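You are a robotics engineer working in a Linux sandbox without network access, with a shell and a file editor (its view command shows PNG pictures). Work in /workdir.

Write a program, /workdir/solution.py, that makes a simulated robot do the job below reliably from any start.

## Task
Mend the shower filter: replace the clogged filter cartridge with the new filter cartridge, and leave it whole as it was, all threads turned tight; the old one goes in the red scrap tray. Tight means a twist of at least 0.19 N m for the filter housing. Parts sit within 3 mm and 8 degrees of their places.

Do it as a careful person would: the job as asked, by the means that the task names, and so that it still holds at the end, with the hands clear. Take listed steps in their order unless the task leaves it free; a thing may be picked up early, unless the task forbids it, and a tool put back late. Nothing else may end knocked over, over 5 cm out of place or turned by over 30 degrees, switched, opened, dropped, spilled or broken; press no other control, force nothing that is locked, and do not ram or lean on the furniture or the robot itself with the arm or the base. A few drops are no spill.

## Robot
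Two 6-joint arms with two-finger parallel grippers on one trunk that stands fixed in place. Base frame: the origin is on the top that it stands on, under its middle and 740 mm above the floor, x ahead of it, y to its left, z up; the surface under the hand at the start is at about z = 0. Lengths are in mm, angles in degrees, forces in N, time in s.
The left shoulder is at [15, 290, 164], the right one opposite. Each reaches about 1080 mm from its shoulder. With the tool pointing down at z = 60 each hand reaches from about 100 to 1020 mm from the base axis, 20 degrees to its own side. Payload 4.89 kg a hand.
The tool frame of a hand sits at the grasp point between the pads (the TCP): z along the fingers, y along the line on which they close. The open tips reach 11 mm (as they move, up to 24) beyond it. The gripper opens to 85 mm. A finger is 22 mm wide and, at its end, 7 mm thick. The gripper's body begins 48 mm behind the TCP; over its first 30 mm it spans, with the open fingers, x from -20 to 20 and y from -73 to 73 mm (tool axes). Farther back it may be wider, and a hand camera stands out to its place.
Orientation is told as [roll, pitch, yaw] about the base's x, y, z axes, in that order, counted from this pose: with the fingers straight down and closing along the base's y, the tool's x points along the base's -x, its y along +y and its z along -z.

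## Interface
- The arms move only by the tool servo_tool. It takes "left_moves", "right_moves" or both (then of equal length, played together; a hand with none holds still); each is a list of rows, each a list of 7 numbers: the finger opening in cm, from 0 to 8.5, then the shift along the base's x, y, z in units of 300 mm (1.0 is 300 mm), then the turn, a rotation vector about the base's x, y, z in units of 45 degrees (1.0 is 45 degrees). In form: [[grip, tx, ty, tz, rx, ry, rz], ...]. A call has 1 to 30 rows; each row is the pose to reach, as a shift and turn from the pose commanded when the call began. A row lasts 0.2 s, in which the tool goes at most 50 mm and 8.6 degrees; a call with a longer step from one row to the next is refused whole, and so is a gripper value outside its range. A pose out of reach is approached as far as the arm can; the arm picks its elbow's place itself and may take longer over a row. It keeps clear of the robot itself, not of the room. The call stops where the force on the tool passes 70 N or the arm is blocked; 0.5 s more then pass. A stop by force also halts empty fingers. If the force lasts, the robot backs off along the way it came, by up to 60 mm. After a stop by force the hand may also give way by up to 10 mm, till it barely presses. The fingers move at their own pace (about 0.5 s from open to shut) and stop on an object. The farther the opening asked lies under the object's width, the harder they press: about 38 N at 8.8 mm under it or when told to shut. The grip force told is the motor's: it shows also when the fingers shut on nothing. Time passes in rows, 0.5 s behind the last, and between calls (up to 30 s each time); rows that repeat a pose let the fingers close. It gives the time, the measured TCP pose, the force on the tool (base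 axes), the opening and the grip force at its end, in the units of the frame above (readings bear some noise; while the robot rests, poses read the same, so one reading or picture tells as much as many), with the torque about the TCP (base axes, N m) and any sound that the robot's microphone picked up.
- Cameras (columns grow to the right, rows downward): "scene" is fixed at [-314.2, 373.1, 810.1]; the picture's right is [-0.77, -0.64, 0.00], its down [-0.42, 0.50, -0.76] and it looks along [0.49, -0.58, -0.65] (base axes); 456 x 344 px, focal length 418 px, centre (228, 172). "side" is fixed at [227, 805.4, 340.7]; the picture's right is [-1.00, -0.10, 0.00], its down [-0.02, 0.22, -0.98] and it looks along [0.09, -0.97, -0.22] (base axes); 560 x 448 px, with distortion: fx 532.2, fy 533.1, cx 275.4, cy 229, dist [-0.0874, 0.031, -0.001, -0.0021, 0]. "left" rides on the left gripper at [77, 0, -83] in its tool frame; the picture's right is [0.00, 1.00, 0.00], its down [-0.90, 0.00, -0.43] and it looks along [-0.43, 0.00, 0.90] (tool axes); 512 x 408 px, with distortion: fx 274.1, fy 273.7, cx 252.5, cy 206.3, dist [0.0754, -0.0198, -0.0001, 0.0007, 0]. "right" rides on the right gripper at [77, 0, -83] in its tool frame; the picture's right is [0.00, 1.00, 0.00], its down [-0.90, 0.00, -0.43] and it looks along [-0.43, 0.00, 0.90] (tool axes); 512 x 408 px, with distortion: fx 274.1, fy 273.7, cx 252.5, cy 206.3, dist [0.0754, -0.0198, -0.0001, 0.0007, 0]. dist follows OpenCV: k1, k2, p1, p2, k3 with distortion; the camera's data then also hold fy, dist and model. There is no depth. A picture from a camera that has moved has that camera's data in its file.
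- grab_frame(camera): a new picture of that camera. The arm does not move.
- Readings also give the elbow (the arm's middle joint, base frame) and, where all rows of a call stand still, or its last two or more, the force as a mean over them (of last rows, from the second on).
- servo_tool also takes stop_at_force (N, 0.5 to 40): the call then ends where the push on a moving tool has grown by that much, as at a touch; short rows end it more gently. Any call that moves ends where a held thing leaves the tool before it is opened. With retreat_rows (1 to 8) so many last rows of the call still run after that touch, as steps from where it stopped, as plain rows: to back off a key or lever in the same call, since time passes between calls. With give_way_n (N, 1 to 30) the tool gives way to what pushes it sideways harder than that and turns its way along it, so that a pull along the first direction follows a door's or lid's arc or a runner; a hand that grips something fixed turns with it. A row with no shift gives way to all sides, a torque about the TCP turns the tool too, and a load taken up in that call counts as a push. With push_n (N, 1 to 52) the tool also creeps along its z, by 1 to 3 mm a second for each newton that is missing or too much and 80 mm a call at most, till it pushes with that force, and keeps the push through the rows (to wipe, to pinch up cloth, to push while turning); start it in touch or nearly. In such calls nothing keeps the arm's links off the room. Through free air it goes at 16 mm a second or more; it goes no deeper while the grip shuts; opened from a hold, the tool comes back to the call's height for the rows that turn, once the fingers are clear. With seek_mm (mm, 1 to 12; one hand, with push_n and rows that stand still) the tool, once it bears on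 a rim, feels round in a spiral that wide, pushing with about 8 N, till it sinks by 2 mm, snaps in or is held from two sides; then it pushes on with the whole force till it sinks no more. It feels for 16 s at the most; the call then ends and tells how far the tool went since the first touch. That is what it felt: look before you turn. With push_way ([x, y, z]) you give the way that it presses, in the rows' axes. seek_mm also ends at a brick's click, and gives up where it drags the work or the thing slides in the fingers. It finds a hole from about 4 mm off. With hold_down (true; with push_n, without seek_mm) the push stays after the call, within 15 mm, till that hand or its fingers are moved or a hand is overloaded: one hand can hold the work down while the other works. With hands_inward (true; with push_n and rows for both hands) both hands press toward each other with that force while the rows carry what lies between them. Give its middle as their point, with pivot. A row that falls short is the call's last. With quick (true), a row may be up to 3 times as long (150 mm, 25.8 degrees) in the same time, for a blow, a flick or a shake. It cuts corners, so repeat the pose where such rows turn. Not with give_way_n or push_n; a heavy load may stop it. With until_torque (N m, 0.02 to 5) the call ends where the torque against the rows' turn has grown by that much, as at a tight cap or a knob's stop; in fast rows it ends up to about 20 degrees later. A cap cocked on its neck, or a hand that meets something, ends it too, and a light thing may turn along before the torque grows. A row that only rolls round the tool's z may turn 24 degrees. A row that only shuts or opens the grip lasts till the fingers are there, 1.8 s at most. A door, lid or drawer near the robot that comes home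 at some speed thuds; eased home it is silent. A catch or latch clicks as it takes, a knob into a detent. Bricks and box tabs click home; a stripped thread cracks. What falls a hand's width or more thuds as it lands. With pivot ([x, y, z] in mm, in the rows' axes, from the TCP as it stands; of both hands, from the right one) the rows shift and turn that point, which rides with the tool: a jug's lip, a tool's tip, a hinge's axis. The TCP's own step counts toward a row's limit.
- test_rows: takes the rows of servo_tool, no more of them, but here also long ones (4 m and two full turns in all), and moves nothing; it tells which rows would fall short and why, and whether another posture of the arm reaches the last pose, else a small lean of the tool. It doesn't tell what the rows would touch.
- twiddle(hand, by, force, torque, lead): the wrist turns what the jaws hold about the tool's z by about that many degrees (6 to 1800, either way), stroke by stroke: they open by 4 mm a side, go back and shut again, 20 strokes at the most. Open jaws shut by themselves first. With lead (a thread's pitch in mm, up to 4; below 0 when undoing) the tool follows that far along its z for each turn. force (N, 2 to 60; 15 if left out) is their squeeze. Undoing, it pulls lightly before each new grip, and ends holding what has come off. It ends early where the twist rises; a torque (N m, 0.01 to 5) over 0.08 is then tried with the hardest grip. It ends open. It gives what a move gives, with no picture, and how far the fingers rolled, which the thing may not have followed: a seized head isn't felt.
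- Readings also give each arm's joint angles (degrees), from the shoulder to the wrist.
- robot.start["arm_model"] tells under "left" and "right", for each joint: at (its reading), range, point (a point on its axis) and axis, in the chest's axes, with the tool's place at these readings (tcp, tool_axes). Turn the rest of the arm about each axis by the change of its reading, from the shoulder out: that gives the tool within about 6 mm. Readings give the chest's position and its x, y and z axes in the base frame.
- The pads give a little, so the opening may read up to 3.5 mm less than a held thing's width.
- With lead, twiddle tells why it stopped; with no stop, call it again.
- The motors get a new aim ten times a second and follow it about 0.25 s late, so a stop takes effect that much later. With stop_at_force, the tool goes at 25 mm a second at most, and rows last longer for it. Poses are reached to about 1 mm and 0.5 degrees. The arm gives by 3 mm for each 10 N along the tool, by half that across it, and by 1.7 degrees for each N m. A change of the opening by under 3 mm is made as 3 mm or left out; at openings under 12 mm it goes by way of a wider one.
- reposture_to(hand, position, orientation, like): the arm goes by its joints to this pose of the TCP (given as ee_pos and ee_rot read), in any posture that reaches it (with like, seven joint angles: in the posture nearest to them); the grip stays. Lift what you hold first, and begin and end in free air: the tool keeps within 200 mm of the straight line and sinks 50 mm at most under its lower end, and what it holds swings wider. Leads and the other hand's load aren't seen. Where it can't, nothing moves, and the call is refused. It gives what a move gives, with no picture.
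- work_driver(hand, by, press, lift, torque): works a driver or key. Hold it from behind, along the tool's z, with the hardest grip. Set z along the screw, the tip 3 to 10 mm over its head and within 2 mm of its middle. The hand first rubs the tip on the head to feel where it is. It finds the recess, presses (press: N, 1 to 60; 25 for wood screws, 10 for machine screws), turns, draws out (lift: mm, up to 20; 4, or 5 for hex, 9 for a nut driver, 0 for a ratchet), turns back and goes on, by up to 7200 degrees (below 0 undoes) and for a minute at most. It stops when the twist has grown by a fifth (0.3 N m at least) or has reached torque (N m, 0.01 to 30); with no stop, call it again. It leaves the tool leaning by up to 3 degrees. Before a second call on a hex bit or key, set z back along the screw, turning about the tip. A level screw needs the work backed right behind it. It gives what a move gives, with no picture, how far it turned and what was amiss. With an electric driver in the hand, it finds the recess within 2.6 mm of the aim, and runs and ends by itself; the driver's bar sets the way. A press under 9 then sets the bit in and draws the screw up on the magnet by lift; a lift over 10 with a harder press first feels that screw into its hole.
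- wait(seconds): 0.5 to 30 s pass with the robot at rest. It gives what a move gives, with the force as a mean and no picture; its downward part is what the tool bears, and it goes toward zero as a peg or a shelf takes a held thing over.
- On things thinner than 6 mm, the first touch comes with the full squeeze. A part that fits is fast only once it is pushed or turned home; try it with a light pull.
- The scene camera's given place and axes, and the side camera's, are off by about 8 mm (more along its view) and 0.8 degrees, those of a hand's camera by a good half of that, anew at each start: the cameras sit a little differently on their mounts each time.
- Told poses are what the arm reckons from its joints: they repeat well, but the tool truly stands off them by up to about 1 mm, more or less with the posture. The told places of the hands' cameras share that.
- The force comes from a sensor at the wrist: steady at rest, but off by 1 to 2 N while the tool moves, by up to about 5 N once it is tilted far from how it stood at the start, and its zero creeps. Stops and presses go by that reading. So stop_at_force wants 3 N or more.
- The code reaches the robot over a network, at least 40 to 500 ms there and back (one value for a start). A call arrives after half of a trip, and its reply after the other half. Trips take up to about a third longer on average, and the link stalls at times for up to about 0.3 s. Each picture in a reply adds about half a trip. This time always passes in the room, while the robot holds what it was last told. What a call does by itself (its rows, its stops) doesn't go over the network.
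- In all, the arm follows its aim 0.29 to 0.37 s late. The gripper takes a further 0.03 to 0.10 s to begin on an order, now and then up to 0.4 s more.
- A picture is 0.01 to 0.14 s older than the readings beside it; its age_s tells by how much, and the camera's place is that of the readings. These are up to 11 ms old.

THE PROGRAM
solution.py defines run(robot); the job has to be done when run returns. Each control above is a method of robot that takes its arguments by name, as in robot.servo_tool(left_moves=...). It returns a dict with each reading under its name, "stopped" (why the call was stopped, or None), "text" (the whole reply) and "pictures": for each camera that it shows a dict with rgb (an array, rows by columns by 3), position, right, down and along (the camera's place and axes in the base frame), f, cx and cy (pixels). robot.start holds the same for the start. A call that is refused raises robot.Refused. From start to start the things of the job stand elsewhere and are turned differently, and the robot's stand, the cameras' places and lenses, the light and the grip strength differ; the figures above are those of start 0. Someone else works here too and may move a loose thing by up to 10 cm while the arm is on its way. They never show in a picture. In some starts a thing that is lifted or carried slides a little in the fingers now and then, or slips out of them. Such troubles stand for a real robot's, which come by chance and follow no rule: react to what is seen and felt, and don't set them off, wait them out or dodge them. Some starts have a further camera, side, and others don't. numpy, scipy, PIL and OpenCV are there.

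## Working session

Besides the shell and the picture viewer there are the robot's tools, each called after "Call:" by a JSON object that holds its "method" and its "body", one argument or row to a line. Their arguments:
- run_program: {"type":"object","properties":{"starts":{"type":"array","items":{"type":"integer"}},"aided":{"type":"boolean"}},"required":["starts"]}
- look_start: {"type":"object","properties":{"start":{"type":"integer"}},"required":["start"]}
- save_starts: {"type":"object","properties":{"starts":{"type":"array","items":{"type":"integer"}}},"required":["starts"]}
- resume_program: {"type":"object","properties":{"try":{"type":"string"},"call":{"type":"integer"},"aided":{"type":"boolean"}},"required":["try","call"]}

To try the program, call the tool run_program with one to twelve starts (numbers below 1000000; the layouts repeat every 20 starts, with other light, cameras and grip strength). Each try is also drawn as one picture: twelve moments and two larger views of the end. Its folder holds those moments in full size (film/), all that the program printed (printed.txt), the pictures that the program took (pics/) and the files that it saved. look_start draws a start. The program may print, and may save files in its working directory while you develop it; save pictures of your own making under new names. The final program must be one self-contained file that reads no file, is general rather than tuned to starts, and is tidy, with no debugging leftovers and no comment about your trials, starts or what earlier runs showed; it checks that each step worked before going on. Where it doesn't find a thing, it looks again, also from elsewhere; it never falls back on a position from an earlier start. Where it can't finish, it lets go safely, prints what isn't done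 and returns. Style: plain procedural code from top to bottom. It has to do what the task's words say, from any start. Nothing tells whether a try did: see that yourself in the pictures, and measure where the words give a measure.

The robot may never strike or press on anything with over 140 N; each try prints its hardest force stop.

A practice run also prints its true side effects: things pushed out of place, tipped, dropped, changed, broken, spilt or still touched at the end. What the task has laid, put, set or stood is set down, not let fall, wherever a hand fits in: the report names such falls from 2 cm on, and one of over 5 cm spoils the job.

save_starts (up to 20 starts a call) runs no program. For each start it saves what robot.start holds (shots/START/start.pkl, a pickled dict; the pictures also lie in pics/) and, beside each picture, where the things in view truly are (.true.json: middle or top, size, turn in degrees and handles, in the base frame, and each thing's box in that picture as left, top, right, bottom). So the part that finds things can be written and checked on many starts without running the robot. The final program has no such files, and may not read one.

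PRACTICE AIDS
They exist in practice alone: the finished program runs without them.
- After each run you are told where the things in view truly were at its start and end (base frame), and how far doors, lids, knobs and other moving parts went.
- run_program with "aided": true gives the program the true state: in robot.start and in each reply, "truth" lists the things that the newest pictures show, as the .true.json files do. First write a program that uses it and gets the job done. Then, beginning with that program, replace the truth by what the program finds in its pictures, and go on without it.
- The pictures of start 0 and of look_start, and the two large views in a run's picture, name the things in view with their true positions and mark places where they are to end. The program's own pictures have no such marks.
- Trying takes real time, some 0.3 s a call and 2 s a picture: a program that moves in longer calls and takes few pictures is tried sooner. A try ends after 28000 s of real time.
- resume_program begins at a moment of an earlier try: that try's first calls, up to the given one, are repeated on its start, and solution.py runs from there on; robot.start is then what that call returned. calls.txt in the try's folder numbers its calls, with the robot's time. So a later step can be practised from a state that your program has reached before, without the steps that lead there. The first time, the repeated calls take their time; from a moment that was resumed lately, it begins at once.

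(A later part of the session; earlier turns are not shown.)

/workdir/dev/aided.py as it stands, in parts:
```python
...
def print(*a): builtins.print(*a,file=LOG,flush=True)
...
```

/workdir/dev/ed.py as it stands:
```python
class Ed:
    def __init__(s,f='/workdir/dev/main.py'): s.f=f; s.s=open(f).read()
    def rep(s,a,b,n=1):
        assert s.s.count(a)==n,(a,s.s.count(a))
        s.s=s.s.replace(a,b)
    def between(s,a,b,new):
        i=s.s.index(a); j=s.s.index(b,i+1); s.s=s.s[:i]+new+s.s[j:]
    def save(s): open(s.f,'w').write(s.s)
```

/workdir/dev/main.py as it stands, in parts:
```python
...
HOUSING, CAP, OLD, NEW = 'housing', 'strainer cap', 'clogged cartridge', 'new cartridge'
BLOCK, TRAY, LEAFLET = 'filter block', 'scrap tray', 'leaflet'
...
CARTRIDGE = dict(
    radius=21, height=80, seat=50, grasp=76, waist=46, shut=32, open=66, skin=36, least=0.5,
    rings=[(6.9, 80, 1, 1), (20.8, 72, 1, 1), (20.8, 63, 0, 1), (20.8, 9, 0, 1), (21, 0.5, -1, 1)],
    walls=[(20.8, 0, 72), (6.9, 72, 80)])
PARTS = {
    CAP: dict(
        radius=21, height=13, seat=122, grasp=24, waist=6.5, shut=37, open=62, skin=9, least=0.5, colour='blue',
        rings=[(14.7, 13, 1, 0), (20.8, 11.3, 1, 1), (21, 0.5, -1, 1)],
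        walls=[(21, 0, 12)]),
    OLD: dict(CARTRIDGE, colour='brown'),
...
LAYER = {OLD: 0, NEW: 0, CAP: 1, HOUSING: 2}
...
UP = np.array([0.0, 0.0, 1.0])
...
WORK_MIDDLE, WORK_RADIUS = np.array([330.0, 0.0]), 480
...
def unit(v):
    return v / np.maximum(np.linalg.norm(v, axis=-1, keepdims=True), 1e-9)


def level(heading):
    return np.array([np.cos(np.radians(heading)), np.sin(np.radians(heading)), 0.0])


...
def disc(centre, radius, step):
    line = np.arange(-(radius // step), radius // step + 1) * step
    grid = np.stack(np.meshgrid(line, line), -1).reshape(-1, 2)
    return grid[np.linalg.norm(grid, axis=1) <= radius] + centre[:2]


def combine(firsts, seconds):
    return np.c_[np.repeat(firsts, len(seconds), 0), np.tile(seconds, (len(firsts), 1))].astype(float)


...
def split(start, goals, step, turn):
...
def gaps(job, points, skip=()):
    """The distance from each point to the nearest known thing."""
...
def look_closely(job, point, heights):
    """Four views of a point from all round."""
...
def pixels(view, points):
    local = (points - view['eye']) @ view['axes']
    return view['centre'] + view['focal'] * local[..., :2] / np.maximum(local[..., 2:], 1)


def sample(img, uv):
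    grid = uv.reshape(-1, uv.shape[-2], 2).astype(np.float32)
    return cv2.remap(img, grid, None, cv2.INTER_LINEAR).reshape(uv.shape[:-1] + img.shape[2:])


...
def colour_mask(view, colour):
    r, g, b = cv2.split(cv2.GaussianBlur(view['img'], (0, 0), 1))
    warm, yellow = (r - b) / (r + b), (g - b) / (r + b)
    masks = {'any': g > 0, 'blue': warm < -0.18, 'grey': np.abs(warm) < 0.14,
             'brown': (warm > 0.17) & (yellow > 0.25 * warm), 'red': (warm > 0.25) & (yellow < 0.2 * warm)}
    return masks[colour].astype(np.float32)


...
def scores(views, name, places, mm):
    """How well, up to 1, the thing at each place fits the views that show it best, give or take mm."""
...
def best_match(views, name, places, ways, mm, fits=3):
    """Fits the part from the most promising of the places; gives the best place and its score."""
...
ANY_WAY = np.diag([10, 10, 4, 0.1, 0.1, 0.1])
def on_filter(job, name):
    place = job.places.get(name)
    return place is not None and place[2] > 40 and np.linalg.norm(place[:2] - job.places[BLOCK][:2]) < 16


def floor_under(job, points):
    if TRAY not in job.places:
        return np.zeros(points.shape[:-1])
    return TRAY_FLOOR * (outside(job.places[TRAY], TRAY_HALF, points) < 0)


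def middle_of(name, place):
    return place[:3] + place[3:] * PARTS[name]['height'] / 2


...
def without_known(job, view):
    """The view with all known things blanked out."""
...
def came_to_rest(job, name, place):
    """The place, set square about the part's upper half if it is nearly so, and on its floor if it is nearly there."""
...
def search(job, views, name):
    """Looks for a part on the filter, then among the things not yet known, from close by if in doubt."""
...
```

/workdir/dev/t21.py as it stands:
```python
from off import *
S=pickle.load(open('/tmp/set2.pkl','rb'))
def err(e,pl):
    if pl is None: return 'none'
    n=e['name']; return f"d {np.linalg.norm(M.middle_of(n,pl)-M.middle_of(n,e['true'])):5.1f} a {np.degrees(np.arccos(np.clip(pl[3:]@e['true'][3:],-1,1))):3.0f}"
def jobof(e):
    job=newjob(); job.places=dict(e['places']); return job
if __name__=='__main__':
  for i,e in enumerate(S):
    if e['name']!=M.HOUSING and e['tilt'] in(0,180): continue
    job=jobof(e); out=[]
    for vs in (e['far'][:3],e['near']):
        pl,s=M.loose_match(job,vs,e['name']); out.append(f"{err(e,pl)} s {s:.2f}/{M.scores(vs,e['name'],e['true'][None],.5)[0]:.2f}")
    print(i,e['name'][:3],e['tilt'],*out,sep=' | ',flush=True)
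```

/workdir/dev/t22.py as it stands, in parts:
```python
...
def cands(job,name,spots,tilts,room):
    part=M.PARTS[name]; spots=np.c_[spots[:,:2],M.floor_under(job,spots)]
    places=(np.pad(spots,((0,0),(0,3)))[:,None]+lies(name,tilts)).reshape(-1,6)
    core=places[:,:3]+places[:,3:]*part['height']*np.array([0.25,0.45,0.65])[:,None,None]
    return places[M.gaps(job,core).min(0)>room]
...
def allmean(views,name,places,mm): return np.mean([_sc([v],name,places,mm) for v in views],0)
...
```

```bash
cd /workdir && cat > dev/t23.py <<'E'
from t22 import *
def shaken(name,places,mm,count):
    half=M.PARTS[name]['height']/2; noise=np.random.default_rng(0).normal(0,mm,(len(places),count,6)); noise[:,0]=0
    axes=M.unit(places[:,None,3:]+noise[...,3:]/max(half,20))
    feet=places[:,None,:3]+(places[:,None,3:]-axes)*half+noise[...,:3]*[1,1,.5]
    return np.concatenate([feet,axes],-1)
def narrow(vs,n,pl,sc,plan):
    pl=pl[np.argsort(-sc(vs,n,pl,plan[0]))]
    for keep,count,mm,blur in plan[1:]:
        fam=shaken(n,pl[:keep],mm,count); s=sc(vs,n,fam.reshape(-1,6),blur).reshape(len(fam),count)
        pl=fam[np.arange(len(fam)),s.argmax(1)][np.argsort(-s.max(1))]
    return pl
PLANS={'A':[2.5,(400,30,2,1.5),(80,40,1.3,1),(20,60,.8,.5)],'B':[3.5,(400,30,2,1.5),(80,40,1.3,1),(20,60,.8,.5)]}
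if __name__=='__main__':
  rng=np.random.default_rng(0); half=int(sys.argv[1]); k=0
  for i,e in enumerate(S):
    n=e['name']; off=rng.uniform(-20,20,2)
    if n!=M.HOUSING or e['tilt']==0: continue
    k+=1
    if k%2!=half: continue
    job=jobof(e); out=[]; mid=M.middle_of(n,e['true'])
    pl=cands(job,n,M.disc(mid[:2]+off,40,5),[0,60,75,90,105,120],M.PARTS[n]['radius']-18)
    vs=[M.without_known(job,v) for v in e['near']]; M.scores=allmean
    d=np.linalg.norm((np.c_[pl[:,:3]+48*pl[:,3:],pl[:,3:]]-np.r_[mid,e['true'][3:]])*[1,1,1,40,40,40],axis=1)
    for mm in (1.5,2.5,3.5,5):
        r=allmean(vs,n,pl,mm); out.append(f'r{(r>r[d<max(6.5,d.min()+.1)].max()).sum()}')
    for P in PLANS.values():
        t=time.time(); g,s=M.best_match(vs,n,narrow(vs,n,pl,allmean,P)[:20],M.ANY_WAY,.5); out.append(f"{err(e,g)} s {s:.2f}/{allmean(vs,n,e['true'][None],.5)[0]:.2f}")
    print(i,n[:3],e['tilt'],*out,f'{time.time()-t:.0f}s',sep=' | ',flush=True)
E
export OMP_NUM_THREADS=1 OPENBLAS_NUM_THREADS=1; (python3 dev/t23.py 0 > /tmp/a0.txt 2>&1 & python3 dev/t23.py 1 > /tmp/a1.txt 2>&1; wait); sort -n /tmp/a0.txt /tmp/a1.txt
```

```text
3 | hou | 91 | r0 | r21 | r408 | r1526 | d   0.4 a   0 s 0.55/0.54 | d   0.5 a   0 s 0.55/0.54 | 16s
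7 | hou | 91 | r0 | r0 | r14 | r585 | d   0.1 a   0 s 0.51/0.51 | d   0.1 a   0 s 0.52/0.51 | 15s
11 | hou | 91 | r1 | r2 | r3 | r106 | d   1.5 a   3 s 0.46/0.41 | d   1.5 a   3 s 0.47/0.41 | 12s
19 | hou | 91 | r3 | r4 | r4 | r74 | d   0.3 a   0 s 0.57/0.57 | d   0.3 a   0 s 0.57/0.57 | 13s
23 | hou | 91 | r1 | r106 | r398 | r385 | d   1.1 a   3 s 0.48/0.46 | d   0.4 a   0 s 0.47/0.46 | 15s
27 | hou | 91 | r1 | r0 | r0 | r68 | d   0.3 a   0 s 0.60/0.59 | d   0.3 a   0 s 0.60/0.59 | 15s
31 | hou | 91 | r189 | r403 | r373 | r606 | d  35.5 a 108 s 0.34/0.47 | d   0.5 a   0 s 0.47/0.47 | 14s
39 | hou | 91 | r2 | r2 | r2 | r8 | d   0.4 a   0 s 0.58/0.57 | d   0.5 a   1 s 0.58/0.57 | 15s
43 | hou | 91 | r6 | r5 | r3 | r30 | d   0.2 a   0 s 0.54/0.54 | d   0.3 a   0 s 0.54/0.54 | 16s
49 | hou | 115 | r67 | r99 | r99 | r69 | d   2.1 a   1 s 0.47/0.46 | d   3.4 a  14 s 0.40/0.46 | 13s
50 | hou | 91 | r23 | r121 | r103 | r94 | d   0.5 a   0 s 0.42/0.42 | d   0.7 a   0 s 0.42/0.42 | 12s
51 | hou | 91 | r0 | r11 | r32 | r91 | d   1.0 a   1 s 0.45/0.45 | d   0.7 a   1 s 0.45/0.45 | 14s
52 | hou | 91 | r0 | r9 | r246 | r344 | d   0.5 a   0 s 0.44/0.43 | d   0.5 a   0 s 0.44/0.43 | 15s
53 | hou | 91 | r2 | r25 | r144 | r1509 | d   0.4 a   0 s 0.45/0.44 | d   0.2 a   0 s 0.45/0.44 | 13s
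```

```bash
cd /workdir/dev && cp main.py main_v2.py && python3 - <<'E'
from ed import Ed
e=Ed()
e.rep('''# least is the score from which a thing counts as seen.
''','''# least is the score from which a thing counts as seen, and tilts are those at which a part can come to rest.
''')
e.rep('''    rings=[(6.9, 80, 1, 1), (20.8, 72, 1, 1), (20.8, 63, 0, 1), (20.8, 9, 0, 1), (21, 0.5, -1, 1)],
    walls=[(20.8, 0, 72), (6.9, 72, 80)])''','''    rings=[(6.9, 80, 1, 1), (20.8, 72, 1, 1), (20.8, 63, 0, 1), (20.8, 9, 0, 1), (21, 0.5, -1, 1)],
    walls=[(20.8, 0, 72), (6.9, 72, 80)], tilts=[0, 60, 75, 90, 105, 120])''')
e.rep("walls=[(21, 0, 12)]),","walls=[(21, 0, 12)], tilts=range(0, 181, 15)),")
e.rep("walls=[(28.9, 0, 14), (27.5, 16, 77)]),","walls=[(28.9, 0, 14), (27.5, 16, 77)], tilts=CARTRIDGE['tilts']),")
e.rep("def best_match(views, name, places, ways, mm, fits=3):","def best_match(views, name, places, ways, mm):")
e.rep('''    if not len(places):
        return None, 0
    rough, starts''','''    rough, starts''')
e.rep("len(starts) < fits and","len(starts) < 3 and")
e.between("def resting_places(job, views, name):","def came_to_rest",'''def busy_spots(job, views, name):
    """The spots where two views show the most sharp edges next to the part's colour."""
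    spots = combine(disc(WORK_MIDDLE, WORK_RADIUS, 5), [[PARTS[name]['radius']]])
    spots = spots[(gaps(job, spots) > 5) & (np.abs(spots[:, 0] - WORK_MIDDLE[0]) < 325)]
    busy = []
    for view in views:
        detail = cv2.GaussianBlur(view['img'], (0, 0), 1) / cv2.GaussianBlur(view['img'], (0, 0), 2.5)
        sharp = (np.abs(detail - 1).mean(2) > 0.025) * cv2.erode(view['free'], np.ones((7, 7)))
        sharp *= cv2.dilate(colour_mask(view, PARTS[name]['colour']), np.ones((5, 5)))
        busy.append(sample(cv2.GaussianBlur(sharp, (0, 0), 14), pixels(view, spots)))
    busy = np.sort(busy, 0)[-2]
    return spots[busy > np.clip(0.6 * busy.max(), 0.015, 0.11), :2]


def resting_places(job, name, spots, tilts):
    """The part's places over the spots at each tilt and heading, its lowest point on the floor."""
    part, lies = PARTS[name], []
    for tilt in np.radians(tilts):
        low = min(height * np.cos(tilt) - radius * np.sin(tilt) for radius, height, _, _ in part['rings'])
        for heading in np.linspace(0, 360, int(30 * np.sin(tilt)) + 1, endpoint=False):
            axis = np.sin(tilt) * level(heading) + np.cos(tilt) * UP
            lies.append(np.r_[-axis[:2] * part['height'] / 2, -low, axis])
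    places = (np.pad(np.c_[spots, floor_under(job, spots)], ((0, 0), (0, 3)))[:, None] + lies).reshape(-1, 6)
    core = places[:, :3] + places[:, 3:] * part['height'] * np.array([0.25, 0.45, 0.65])[:, None, None]
    return places[gaps(job, core).min(0) > part['radius'] - 18]


def loose_match(views, name, places):
    """As best_match for rough places: the most promising ones are shaken ever more finely first."""
    if not len(places):
        return None, 0
    half, dice = PARTS[name]['height'] / 2, np.random.default_rng(0)
    places = places[np.argsort(-scores(views, name, places, 1.5))]
    for keep, count, mm in ((400, 30, 1.5), (80, 40, 1), (20, 60, 0.6)):
        feet, axes = np.split(places[:keep, None], 2, -1)
        shifts, tips = dice.normal(0, 1.3 * mm, (2, len(feet), count, 3)) * (np.arange(count)[:, None] > 0)
        tipped = unit(axes + tips / max(half, 20))
        shaken = np.dstack([feet + (axes - tipped) * half + shifts * [1, 1, 0.5], tipped])
        fits = scores(views, name, shaken.reshape(-1, 6), mm).reshape(-1, count)
        places = shaken[np.arange(len(fits)), fits.argmax(1)][np.argsort(-fits.max(1))]
    return best_match(views, name, places, ANY_WAY, 0.5)


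''')
e.between("def loose_match(job, views, name):","def still_there",'''def search(job, views, name):
    """Looks for a part on the filter, then among the things not yet known, and from close by if it has fallen over."""
    part, score = PARTS[name], 0
    hidden = any(on_filter(job, other) for other in PARTS if LAYER[other] >= LAYER[name])
    if not hidden and not (name == HOUSING and CAP in job.places):
        stacked = combine(disc(job.places[BLOCK], 6, 3), [np.r_[part['seat'] + dz, UP] for dz in range(-9, 27, 3)])
        place, score = best_match(views, name, stacked, ANY_WAY / 4, 1.5)
    if score < 0.56:
        views = [without_known(job, view) for view in views]
        tilts = [tilt for tilt in part['tilts'] if tilt % 90 == 0]
        place, score = loose_match(views, name, resting_places(job, name, busy_spots(job, views, name), tilts))
        if score > 0.2 and (score < 0.6 or abs(place[5]) < 0.98):
            middle = middle_of(name, place)
            views = [without_known(job, view) for view in look_closely(job, middle, [200] * 4)]
            place, score = loose_match(views, name, resting_places(job, name, disc(middle, 45, 5), part['tilts']))
    if score > part['least']:
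        job.places[name] = came_to_rest(job, name, place)
    return name in job.places


''')
e.save()
E
cd ..; cat > dev/t24.py <<'E'
from t21 import *
import sys
half=int(sys.argv[1]); mode=sys.argv[2]; k=0
_lm=M.loose_match
for i,e in enumerate(S):
    n=e['name']
    if mode=='h' and n!=M.HOUSING or mode=='o' and n==M.HOUSING: continue
    k+=1
    if k%2!=half: continue
    job=jobof(e); out=[]; mid=M.middle_of(n,e['true'])
    def lm(vs,n,pl):
        g,s=_lm(vs,n,pl); out.append(f"{len(pl)} {err(e,g)} s {s:.2f}/{M.scores(vs,n,e['true'][None],.5)[0]:.2f}"); return g,s
    M.loose_match=lm; M.look_closely=lambda job,p,h:e['near']
    t=time.time(); M.search(job,e['far'][:3],n)
    print(i,n[:3],e['tilt'],*out,f'{time.time()-t:.0f}s',sep=' | ',flush=True)
E
export OMP_NUM_THREADS=1 OPENBLAS_NUM_THREADS=1; (python3 dev/t24.py 0 h > /tmp/a0.txt 2>&1 & python3 dev/t24.py 1 h > /tmp/a1.txt 2>&1; wait); sort -n /tmp/a0.txt /tmp/a1.txt
```

```text
3 | hou | 91 | 17919 d   1.1 a   1 s 0.43/0.42 | 35720 d   0.3 a   0 s 0.62/0.61 | 29s
7 | hou | 91 | 13740 d   1.3 a   0 s 0.47/0.47 | 35458 d   0.0 a   0 s 0.57/0.57 | 28s
11 | hou | 91 | 13079 d   2.2 a   4 s 0.49/0.30 | 35716 d   1.5 a   3 s 0.47/0.42 | 22s
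15 | hou | 0 | 16755 d   3.0 a   3 s 0.67/0.63 | 10s
19 | hou | 91 | 16576 d   1.0 a   0 s 0.51/0.51 | 35926 d   0.3 a   0 s 0.58/0.58 | 21s
23 | hou | 91 | 13105 d  42.3 a  95 s 0.33/0.34 | 28303 d   0.4 a   0 s 0.53/0.53 | 26s
27 | hou | 91 | 17685 d   2.1 a   0 s 0.42/0.38 | 35926 d   0.3 a   0 s 0.62/0.60 | 25s
31 | hou | 91 | 8549 d   2.3 a   0 s 0.35/0.36 | 24380 d   0.5 a   0 s 0.56/0.56 | 20s
35 | hou | 0 | 15680 d   1.7 a   1 s 0.69/0.69 | 9s
39 | hou | 91 | 19792 d   4.6 a 174 s 0.52/0.45 | 35926 d   0.4 a   0 s 0.60/0.60 | 22s
43 | hou | 91 | 16559 d   1.0 a   0 s 0.52/0.49 | 35919 d   0.4 a   0 s 0.60/0.59 | 24s
47 | hou | 0 | 10344 d   2.5 a   1 s 0.66/0.64 | 7s
49 | hou | 115 | 8929 d   8.5 a 169 s 0.42/0.41 | 31954 d   7.8 a  23 s 0.46/0.53 | 25s
50 | hou | 91 | 9139 d   2.3 a   4 s 0.45/0.31 | 27148 d   0.6 a   0 s 0.46/0.45 | 20s
51 | hou | 91 | 9742 d   1.9 a   3 s 0.43/0.34 | 27205 d   0.7 a   1 s 0.49/0.50 | 24s
52 | hou | 91 | 11636 d   0.8 a   2 s 0.40/0.37 | 35392 d   0.5 a   0 s 0.49/0.48 | 23s
53 | hou | 91 | 16064 d  15.4 a   9 s 0.40/0.37 | 35926 d   0.3 a   0 s 0.47/0.46 | 28s
```

```bash
cd /workdir; export OMP_NUM_THREADS=1 OPENBLAS_NUM_THREADS=1; (python3 dev/t24.py 0 o > /tmp/a0.txt 2>&1 & python3 dev/t24.py 1 o > /tmp/a1.txt 2>&1; wait); sort -n /tmp/a0.txt /tmp/a1.txt
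```

```text
0 | str | 180 | 7488 d   1.1 a   2 s 0.97/0.97 | 5s
1 | clo | 90 | 13312 d   1.3 a   1 s 0.76/0.75 | 35926 d   0.1 a   0 s 0.84/0.83 | 16s
2 | new | 0 | 14041 d   2.0 a   1 s 0.80/0.80 | 6s
4 | str | 180 | 8019 d   1.2 a   2 s 0.94/0.93 | 4s
5 | clo | 90 | 16001 d   1.0 a   1 s 0.72/0.72 | 35926 d   0.3 a   0 s 0.86/0.86 | 16s
6 | new | 0 | 11904 d   3.9 a   8 s 0.86/0.82 | 5s
8 | str | 0 | 6468 d   1.6 a   6 s 0.95/0.94 | 3s
9 | clo | 0 | 9406 d   1.0 a   0 s 0.86/0.85 | 5s
10 | new | 90 | 16656 d   1.6 a   1 s 0.74/0.72 | 35884 d   0.1 a   0 s 0.85/0.84 | 15s
12 | str | 0 | 7854 d   0.8 a   0 s 0.91/0.91 | 4s
13 | clo | 0 | 9510 d   1.5 a   0 s 0.86/0.87 | 5s
14 | new | 90 | 9340 d   0.6 a   1 s 0.72/0.72 | 33110 d   0.1 a   0 s 0.84/0.84 | 15s
16 | str | 50 | 2853 d   1.1 a 149 s 0.48/0.51 | 47223 d   0.6 a   1 s 0.82/0.85 | 11s
17 | clo | 0 | 8992 d   2.0 a   0 s 0.85/0.85 | 5s
18 | new | 0 | 10327 d   7.0 a  13 s 0.81/0.77 | 33984 d   2.7 a   5 s 0.96/0.94 | 14s
20 | str | 0 | 4169 d   0.2 a   0 s 0.93/0.93 | 4s
21 | clo | 0 | 3956 d   0.2 a   0 s 0.74/0.73 | 4s
22 | new | 0 | 12320 d   5.0 a   9 s 0.81/0.77 | 7s
24 | str | 0 | 6633 d   2.0 a   1 s 0.93/0.92 | 3s
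25 | clo | 90 | 0 none s 0.00/0.38 | 1s
26 | new | 90 | 12826 d   1.3 a   1 s 0.82/0.82 | 31487 d   0.4 a   1 s 0.89/0.89 | 13s
28 | str | 0 | 2945 d   0.9 a   0 s 0.94/0.93 | 3s
29 | clo | 0 | 10938 d   2.3 a   1 s 0.84/0.82 | 5s
30 | new | 90 | 11623 d   1.5 a   1 s 0.74/0.74 | 31661 d   0.1 a   0 s 0.84/0.84 | 13s
32 | str | 90 | 2589 d   3.4 a 180 s 0.67/0.57 | 46783 d   1.8 a 178 s 0.91/0.89 | 9s
33 | clo | 90 | 11683 d   1.8 a   1 s 0.75/0.67 | 31407 d   0.4 a   0 s 0.85/0.85 | 14s
34 | new | 0 | 14773 d   2.2 a   1 s 0.76/0.67 | 5s
36 | str | 0 | 6501 d   1.5 a   2 s 0.94/0.93 | 4s
37 | clo | 0 | 8672 d   1.1 a   0 s 0.86/0.86 | 4s
38 | new | 90 | 19900 d   2.1 a   1 s 0.73/0.70 | 35926 d   0.2 a   0 s 0.84/0.84 | 15s
40 | str | 0 | 5841 d   1.0 a   1 s 0.94/0.93 | 3s
41 | clo | 0 | 9188 d   1.4 a   1 s 0.86/0.84 | 5s
42 | new | 0 | 13664 d   5.7 a  12 s 0.80/0.73 | 35926 d   2.3 a   4 s 0.96/0.95 | 14s
44 | str | 0 | 2442 d   1.6 a   4 s 0.87/0.86 | 3s
45 | clo | 0 | 5782 d   2.4 a   0 s 0.87/0.86 | 4s
46 | new | 90 | 15904 d   1.7 a   0 s 0.77/0.76 | 35926 d   0.4 a   0 s 0.86/0.86 | 16s
48 | clo | 119 | 8884 d  10.7 a  16 s 0.58/0.76 | 31886 d   0.6 a   0 s 0.83/0.83 | 15s
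```

```bash
cd /workdir; ls; ls dev; wc -l dev/main.py; sed -n 1,330p dev/main.py
```

```text
dev
pics
runs
shots
solution.py
start0
aided.py
base.py
cal.pkl
cam.py
data.py
ed.py
exp1.py
from.sh
geo.py
geo2.py
inj_collect.py
inj_drop.py
inj_slip.py
inj_survey.py
inj_torque.py
lg.sh
main.py
main_v1.py
main_v2.py
mk.sh
mont.py
mot.py
off.py
ov.py
pm.py
prof.py
set2.py
sets.py
sum.py
t1.py
t10.py
t11.py
t12.py
t13.py
t14.py
t15.py
t16.py
t17.py
t18.py
t19.py
t2.py
t20.py
t21.py
t22.py
t23.py
t24.py
t3.py
t4.py
t5.py
t6.py
t7.py
t8.py
t9.py
vis.py
wrap.py
1021 dev/main.py
"""Replaces the shower filter's cartridge, with the right arm and its hand camera.

Lengths are in mm and angles in degrees. A hand pose is [x, y, z, pitch, yaw], the jaws closing on a level line.
A round part's place is the middle of its foot followed by its axis; a flat thing's place is [x, y, heading].
"""
from types import SimpleNamespace

import cv2
import numpy as np
from scipy.optimize import least_squares
from scipy.spatial.transform import Rotation as Rot

HOUSING, CAP, OLD, NEW = 'housing', 'strainer cap', 'clogged cartridge', 'new cartridge'
BLOCK, TRAY, LEAFLET = 'filter block', 'scrap tray', 'leaflet'
FILTER, TABLE = 'filter', 'table'

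# Heights count from the part's foot: grasp is the TCP's in a grip from above, waist is where a slanted grip holds,
# skin is where its colour is checked. seat is the height of the foot when the part is set on the filter.
# A ring is (radius, height, the end it shows from, whether it shows from the side); a wall is (radius, from, to).
# least is the score from which a thing counts as seen, and tilts are those at which a part can come to rest.
CARTRIDGE = dict(
    radius=21, height=80, seat=50, grasp=76, waist=46, shut=32, open=66, skin=36, least=0.5,
    rings=[(6.9, 80, 1, 1), (20.8, 72, 1, 1), (20.8, 63, 0, 1), (20.8, 9, 0, 1), (21, 0.5, -1, 1)],
    walls=[(20.8, 0, 72), (6.9, 72, 80)], tilts=[0, 60, 75, 90, 105, 120])
PARTS = {
    CAP: dict(
        radius=21, height=13, seat=122, grasp=24, waist=6.5, shut=37, open=62, skin=9, least=0.5, colour='blue',
        rings=[(14.7, 13, 1, 0), (20.8, 11.3, 1, 1), (21, 0.5, -1, 1)],
        walls=[(21, 0, 12)], tilts=range(0, 181, 15)),
    OLD: dict(CARTRIDGE, colour='brown'),
    NEW: dict(CARTRIDGE, colour='grey'),
    HOUSING: dict(
        radius=29, height=96, seat=71, grasp=76, waist=58, shut=44, open=76, skin=80, least=0.33, colour='any',
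        rings=[(9.4, 96, 1, 0), (13.3, 96, 1, 1), (24.9, 80, 1, 1), (27.7, 77, 1, 1), (26.9, 15.2, 0, 1),
               (29.1, 13.5, 0, 1), (28.8, 0.3, -1, 1), (26, 0.5, -1, 0)],
        walls=[(28.9, 0, 14), (27.5, 16, 77)], tilts=CARTRIDGE['tilts']),
}
FLATS = {
    BLOCK: dict(colour='brown', solid=True, step=7, headings=np.arange(-90, 90, 10), least=0.35,
                corners=[(-45, -55, 22.7), (45, -55, 22.7), (45, 55, 22.7), (-45, 55, 22.7)]),
    TRAY: dict(colour='red', solid=True, step=10, headings=np.arange(-90, 90, 10), least=0.35,
               corners=[(-74, -54, 30), (74, -54, 30), (74, 54, 30), (-74, 54, 30)]),
    LEAFLET: dict(colour='grey', solid=False, step=14, headings=np.arange(-60, 61, 4), least=0.2,
                  corners=[(0, -210, 0), (77, -210, 133), (77, 210, 133), (0, 210, 0)]),
}
LAYER = {OLD: 0, NEW: 0, CAP: 1, HOUSING: 2}
HOUSING_HOME, THREAD_PITCH, TIGHT = 62, 3, 0.3
TRAY_FLOOR, TRAY_HALF = 4, (73, 53)

UP = np.array([0.0, 0.0, 1.0])
SIDE = {'left': 1, 'right': -1}
ARM_BASE, WRIST_OFFSET = np.array([60.0, 420.0]), 133
WORK_MIDDLE, WORK_RADIUS = np.array([330.0, 0.0]), 480
LOOKOUTS = np.array([[230, -170, 420, 0, 0], [230, 110, 420, 0, 0], [400, -30, 420, 0, 170], [280, 120, 420, 0, 90],
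                     [330, 280, 420, 0, 0], [280, -120, 420, 0, -90], [380, -320, 420, 0, 0]], float)
HOVER, TRIES = 85, 8


class Stuck(Exception):
    pass


def unit(v):
    return v / np.maximum(np.linalg.norm(v, axis=-1, keepdims=True), 1e-9)


def level(heading):
    return np.array([np.cos(np.radians(heading)), np.sin(np.radians(heading)), 0.0])


def wrapped(angle):
    return (angle + 180) % 360 - 180


def disc(centre, radius, step):
    line = np.arange(-(radius // step), radius // step + 1) * step
    grid = np.stack(np.meshgrid(line, line), -1).reshape(-1, 2)
    return grid[np.linalg.norm(grid, axis=1) <= radius] + centre[:2]


def combine(firsts, seconds):
    return np.c_[np.repeat(firsts, len(seconds), 0), np.tile(seconds, (len(firsts), 1))].astype(float)


# ---------------------------------------------------------------- moving

def here(job, hand='right'):
    """The hand's pose, its yaw counted on past 180 as far as the wrist is wound."""
    _, pitch, yaw = job.reading[hand + '_ee_rot']
    joints = job.reading[hand + '_joint angles']
    wound = SIDE[hand] * (joints[6] - joints[0])
    return np.r_[job.reading[hand + '_ee_pos'], pitch, wound + wrapped(yaw - wound)]


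def tool_now(job, hand='right'):
    return Rot.from_euler('xyz', job.reading[hand + '_ee_rot'], degrees=True) * Rot.from_rotvec([0, np.pi, 0])


def tool_of(pose):
    return Rot.from_euler('yz', pose[..., 3:] + [180, 0], degrees=True)


def raised(pose, dz):
    return pose + [0, 0, dz, 0, 0]


def bearing(point, hand='right'):
    """The yaw that has the wrist in the middle of its range at this point."""
    x, y = point[0] - ARM_BASE[0], point[1] - SIDE[hand] * ARM_BASE[1]
    return np.degrees(np.arctan2(y, x) + SIDE[hand] * np.arcsin(min(1, WRIST_OFFSET / np.hypot(x, y))))


def finger_reach(opening):
    return 24 - 13 * (opening / 85) ** 2.6


def split(start, goals, step, turn):
    poses = [start]
    for goal in goals:
        way = goal - poses[-1]
        count = int(np.ceil(max(1, np.linalg.norm(way[:3]) / step, np.linalg.norm(way[3:]) / turn)))
        poses += list(np.linspace(poses[-1], goal, count + 1)[1:])
    return np.array(poses[1:])


def rows_for(job, origin, tool, poses, hand='right'):
    rows, last = [], np.zeros(3)
    for pose in poses:
        turn = (tool_of(pose) * tool.inv()).as_rotvec(degrees=True)
        last = min(turn, turn - 360 * unit(turn), key=lambda v: np.linalg.norm(v - last))
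        rows.append([job.grip[hand] / 10, *((pose[:3] - origin) / 300).tolist(), *(last / 45).tolist()])
    return {hand + '_moves': rows}


def move(job, *goals, step=45, hand='right', **options):
    """Goes through the poses; False if the move was stopped."""
    poses = split(here(job, hand), goals, step, 7.5)
    origin, tool = here(job, hand)[:3], tool_now(job, hand)
    for first in range(0, len(poses), 30):
        batch = poses[first:first + 30]
        job.reading = job.robot.servo_tool(**rows_for(job, origin, tool, batch, hand), **options)
        if job.reading['stopped']:
            return False
        origin, tool = batch[-1, :3], tool_of(batch[-1])
    return True


def spin(job, degrees, count, **options):
    """Turns the hand about the vertical in so many rows; False if the turn was stopped."""
    rows = [[job.grip['right'] / 10, 0, 0, 0, 0, 0, float(degrees) * (i + 1) / count / 45] for i in range(count)]
    job.reading = job.robot.servo_tool(right_moves=rows, **options)
    return not job.reading['stopped']


def jaws(job, opening):
    job.grip['right'] = opening
    spin(job, 0, 1)


def gripping(job):
    return job.reading['right_grasp_force'] > 3 or job.reading['right_opening'] > job.grip['right'] + 3


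def park_left_arm(job):
    """Swings the left arm out to its own side."""
    start = here(job, 'left')
    angle = bearing(start, 'left')
    out = np.sqrt(max(0, np.hypot(*(start[:2] - ARM_BASE)) ** 2 - WRIST_OFFSET ** 2))
    way = [np.r_[start[:2], max(start[2], 400), 0, start[4]]]
    for t in np.linspace(0, 1, 13)[1:]:
        swing = angle + (120 - angle) * t
        place = level(swing) * (out + (400 - out) * min(1, 3 * t)) + level(swing - 90) * WRIST_OFFSET
        way.append(np.r_[ARM_BASE + place[:2], 400, 0, start[4] + (120 - start[4]) * t])
    if not move(job, *way, hand='left'):
        raise Stuck('the left arm was stopped on its way to the side')


# ---------------------------------------------------------------- keeping clear

def seen_from(place, points):
    """Points in the axes of a flat thing."""
    offset = points[..., :2] - place[:2]
    return offset @ level(place[2])[:2], offset @ level(place[2] + 90)[:2]


def outside(place, half, points):
    """How far points lie outside a rectangle on the table; below zero inside."""
    x, y = np.abs(seen_from(place, points))
    x, y = x - half[0], y - half[1]
    return np.hypot(np.maximum(x, 0), np.maximum(y, 0)) + np.minimum(np.maximum(x, y), 0)


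def gaps(job, points, skip=()):
    """The distance from each point to the nearest known thing."""
    z = points[..., 2]
    posts = [((0, 0), 70, 130), (ARM_BASE, 80, 150), (ARM_BASE * [1, -1], 80, 150)]
    prisms = [(np.linalg.norm(points[..., :2] - at, axis=-1) - radius, z - top) for at, radius, top in posts]
    for name, place in job.places.items():
        if name in skip:
            continue
        if name == BLOCK:
            prisms.append((outside(place, (45, 72), points), z - 24))
            prisms.append((np.linalg.norm(points[..., :2] - place[:2], axis=-1) - 34, z - 74))
        elif name == TRAY:
            prisms.append((np.abs(outside(place, TRAY_HALF, points)) - 3, z - 30))
        elif name == LEAFLET:
            x, y = seen_from(place, points)
            prisms.append((np.abs(y) - 210, np.max([0.5 * z - 0.87 * x, x - 193, z - 265], 0)))
        else:
            along = (points - place[:3]) @ place[3:]
            across = np.linalg.norm(points - place[:3] - along[..., None] * place[3:], axis=-1)
            prisms.append((across - PARTS[name]['radius'], np.maximum(-along, along - PARTS[name]['height'])))
    return np.min([np.hypot(np.maximum(a, 0), np.maximum(b, 0)) + np.minimum(np.maximum(a, b), 0)
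                   for a, b in prisms], 0)


def hand_balls(poses, opening):
    """Middles and radii of balls that cover the hand at each pose, the two fingertips first."""
    half = opening / 2
    balls = [(0, side * y, z, r) for y, z, r in [(half + 4, 12, 11), (half + 10, -10, 14), (half / 2 + 32, -35, 18),
                                                 (52, -63, 22)] for side in (1, -1)]
    balls = np.array(balls + [(0, 0, -95, 45), (85, 0, -93, 32), (0, 0, -160, 45), (0, 0, -215, 50), (0, 0, -280, 90)])
    return poses[:, None, :3] + balls[:, :3] @ tool_of(poses).as_matrix().transpose(0, 2, 1), balls[:, 3]


def choose(job, poses, costs, opening, skip):
    """The index of the cheapest pose that has room and that the arm reaches from above, or None."""
    middles, radii = hand_balls(poses, opening)
    room = np.minimum((gaps(job, middles, skip) - radii).min(1), (middles[..., 2] - radii)[:, 4:].min(1) + 10)
    costs = costs - np.minimum(room, 30) + 0.02 * np.abs(poses[:, 4] - here(job)[4])
    for i in [i for i in np.argsort(costs) if room[i] > 1][:80]:
        way = split(here(job), [*crossing(job, here(job), raised(poses[i], HOVER)), poses[i]], 150, 60)
        if job.robot.test_rows(**rows_for(job, here(job)[:3], tool_now(job), way))['text'].startswith('every row'):
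            return i
    return None


def crossing(job, start, goal):
    """The two ends of the lowest straight path from above the start to above the goal that clears everything."""
    for z in range(100, 500, 10):
        ends = [np.r_[pose[:2], max(pose[2], z), pose[3:]] for pose in (start, goal)]
        poses = split(ends[0], ends, 20, 15)
        middles, radii = hand_balls(poses, job.grip['right'])
        if job.hold:
            part = PARTS[job.hold.name]
            feet, axes = np.split(np.array([held_place(pose, job.hold.lie) for pose in poses])[:, None], 2, -1)
            middles = np.concatenate([middles, feet + axes * [[[10], [part['height'] - 10]]]], 1)
            radii = np.r_[radii, part['radius'], part['radius']]
        if (np.minimum(gaps(job, middles), middles[..., 2] - PARTS[HOUSING]['height']) - radii).min() > 3:
            break
    return ends


def travel_over(job, goal):
    """Rises and crosses to above the goal."""
    up, over = crossing(job, here(job), goal)
    return move(job, up, step=20 if job.hold else 45) and move(job, over, step=30 if job.hold else 45)


def travel(job, goal):
    return travel_over(job, goal) and move(job, goal)


# ---------------------------------------------------------------- pictures

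def look(job):
    """A picture of the hand camera, free of distortion and in shares of the table's colour."""
    job.reading = job.robot.wait(seconds=0.5)
    picture = job.robot.grab_frame(camera='right')['pictures']['right']
    rgb = picture['rgb'].astype(np.float32)
    if job.table_colour is None:
        job.table_colour = np.median(rgb[:len(rgb) * 3 // 5].reshape(-1, 3), 0)
    focal, centre = np.array([picture['f'], picture.get('fy', picture['f'])]), np.array([picture['cx'], picture['cy']])
    lens = np.r_[np.c_[np.diag(focal), centre], [UP]]
    maps = cv2.initUndistortRectifyMap(lens, np.array(picture.get('dist', [0] * 5), float), None, lens,
                                       rgb.shape[1::-1], cv2.CV_32FC1)
    img = cv2.remap(rgb / job.table_colour, *maps, cv2.INTER_CUBIC, borderMode=cv2.BORDER_REPLICATE)
    view = aimed(dict(img=np.maximum(img, 0.01), focal=focal, centre=centre,
                      told_eye=np.array(picture['position'], float),
                      told_axes=np.array([picture['right'], picture['down'], picture['along']], float).T), job.mount)
    view['free'] = without_fingers(job, view, cv2.remap(np.ones_like(rgb[..., 0]), *maps, cv2.INTER_NEAREST))
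    return view


def look_closely(job, point, heights):
    """Four views of a point from all round."""
    views = []
    for yaw, z in zip(bearing(point) + np.array([135, 45, -45, -135]), heights):
        pose = np.r_[point[:2] + 45 * level(yaw)[:2], z, 0, yaw]
        if travel_over(job, pose):
            move(job, crossing(job, pose, pose)[1])
        views.append(look(job))
    return views


def aimed(view, mount):
    """The view with its camera shifted and turned on its mount."""
    return dict(view, eye=view['told_eye'] + view['told_axes'] @ mount[:3],
                axes=view['told_axes'] @ Rot.from_rotvec(mount[3:6], degrees=True).as_matrix())


def pixels(view, points):
    local = (points - view['eye']) @ view['axes']
    return view['centre'] + view['focal'] * local[..., :2] / np.maximum(local[..., 2:], 1)


def sample(img, uv):
    grid = uv.reshape(-1, uv.shape[-2], 2).astype(np.float32)
    return cv2.remap(img, grid, None, cv2.INTER_LINEAR).reshape(uv.shape[:-1] + img.shape[2:])


def without_fingers(job, view, mask):
    half, tip = job.reading['right_opening'] / 2, finger_reach(job.reading['right_opening'])
    for side in (1, -1):
        for piece in ([(12, half, tip + 1), (12, half + 9, tip + 1), (12, half, -18), (14, half + 14, -18)],
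                      [(14, half + 2, -18), (16, half + 20, -20), (18, 74, -42), (18, 74, -60), (18, half / 2, -60)]):
            corners = [(front * x, side * y, z) for x, y, z in piece for front in (1, -1)]
            uv = pixels(view, here(job)[:3] + tool_now(job).apply(corners))
            cv2.fillConvexPoly(mask, cv2.convexHull(np.round(uv).astype(np.int32)), 0)
    return cv2.erode(mask, np.ones((3, 3)), borderValue=0)


def colour_mask(view, colour):
    r, g, b = cv2.split(cv2.GaussianBlur(view['img'], (0, 0), 1))
    warm, yellow = (r - b) / (r + b), (g - b) / (r + b)
    masks = {'any': g > 0, 'blue': warm < -0.18, 'grey': np.abs(warm) < 0.14,
             'brown': (warm > 0.17) & (yellow > 0.25 * warm), 'red': (warm > 0.25) & (yellow < 0.2 * warm)}
    return masks[colour].astype(np.float32)
```

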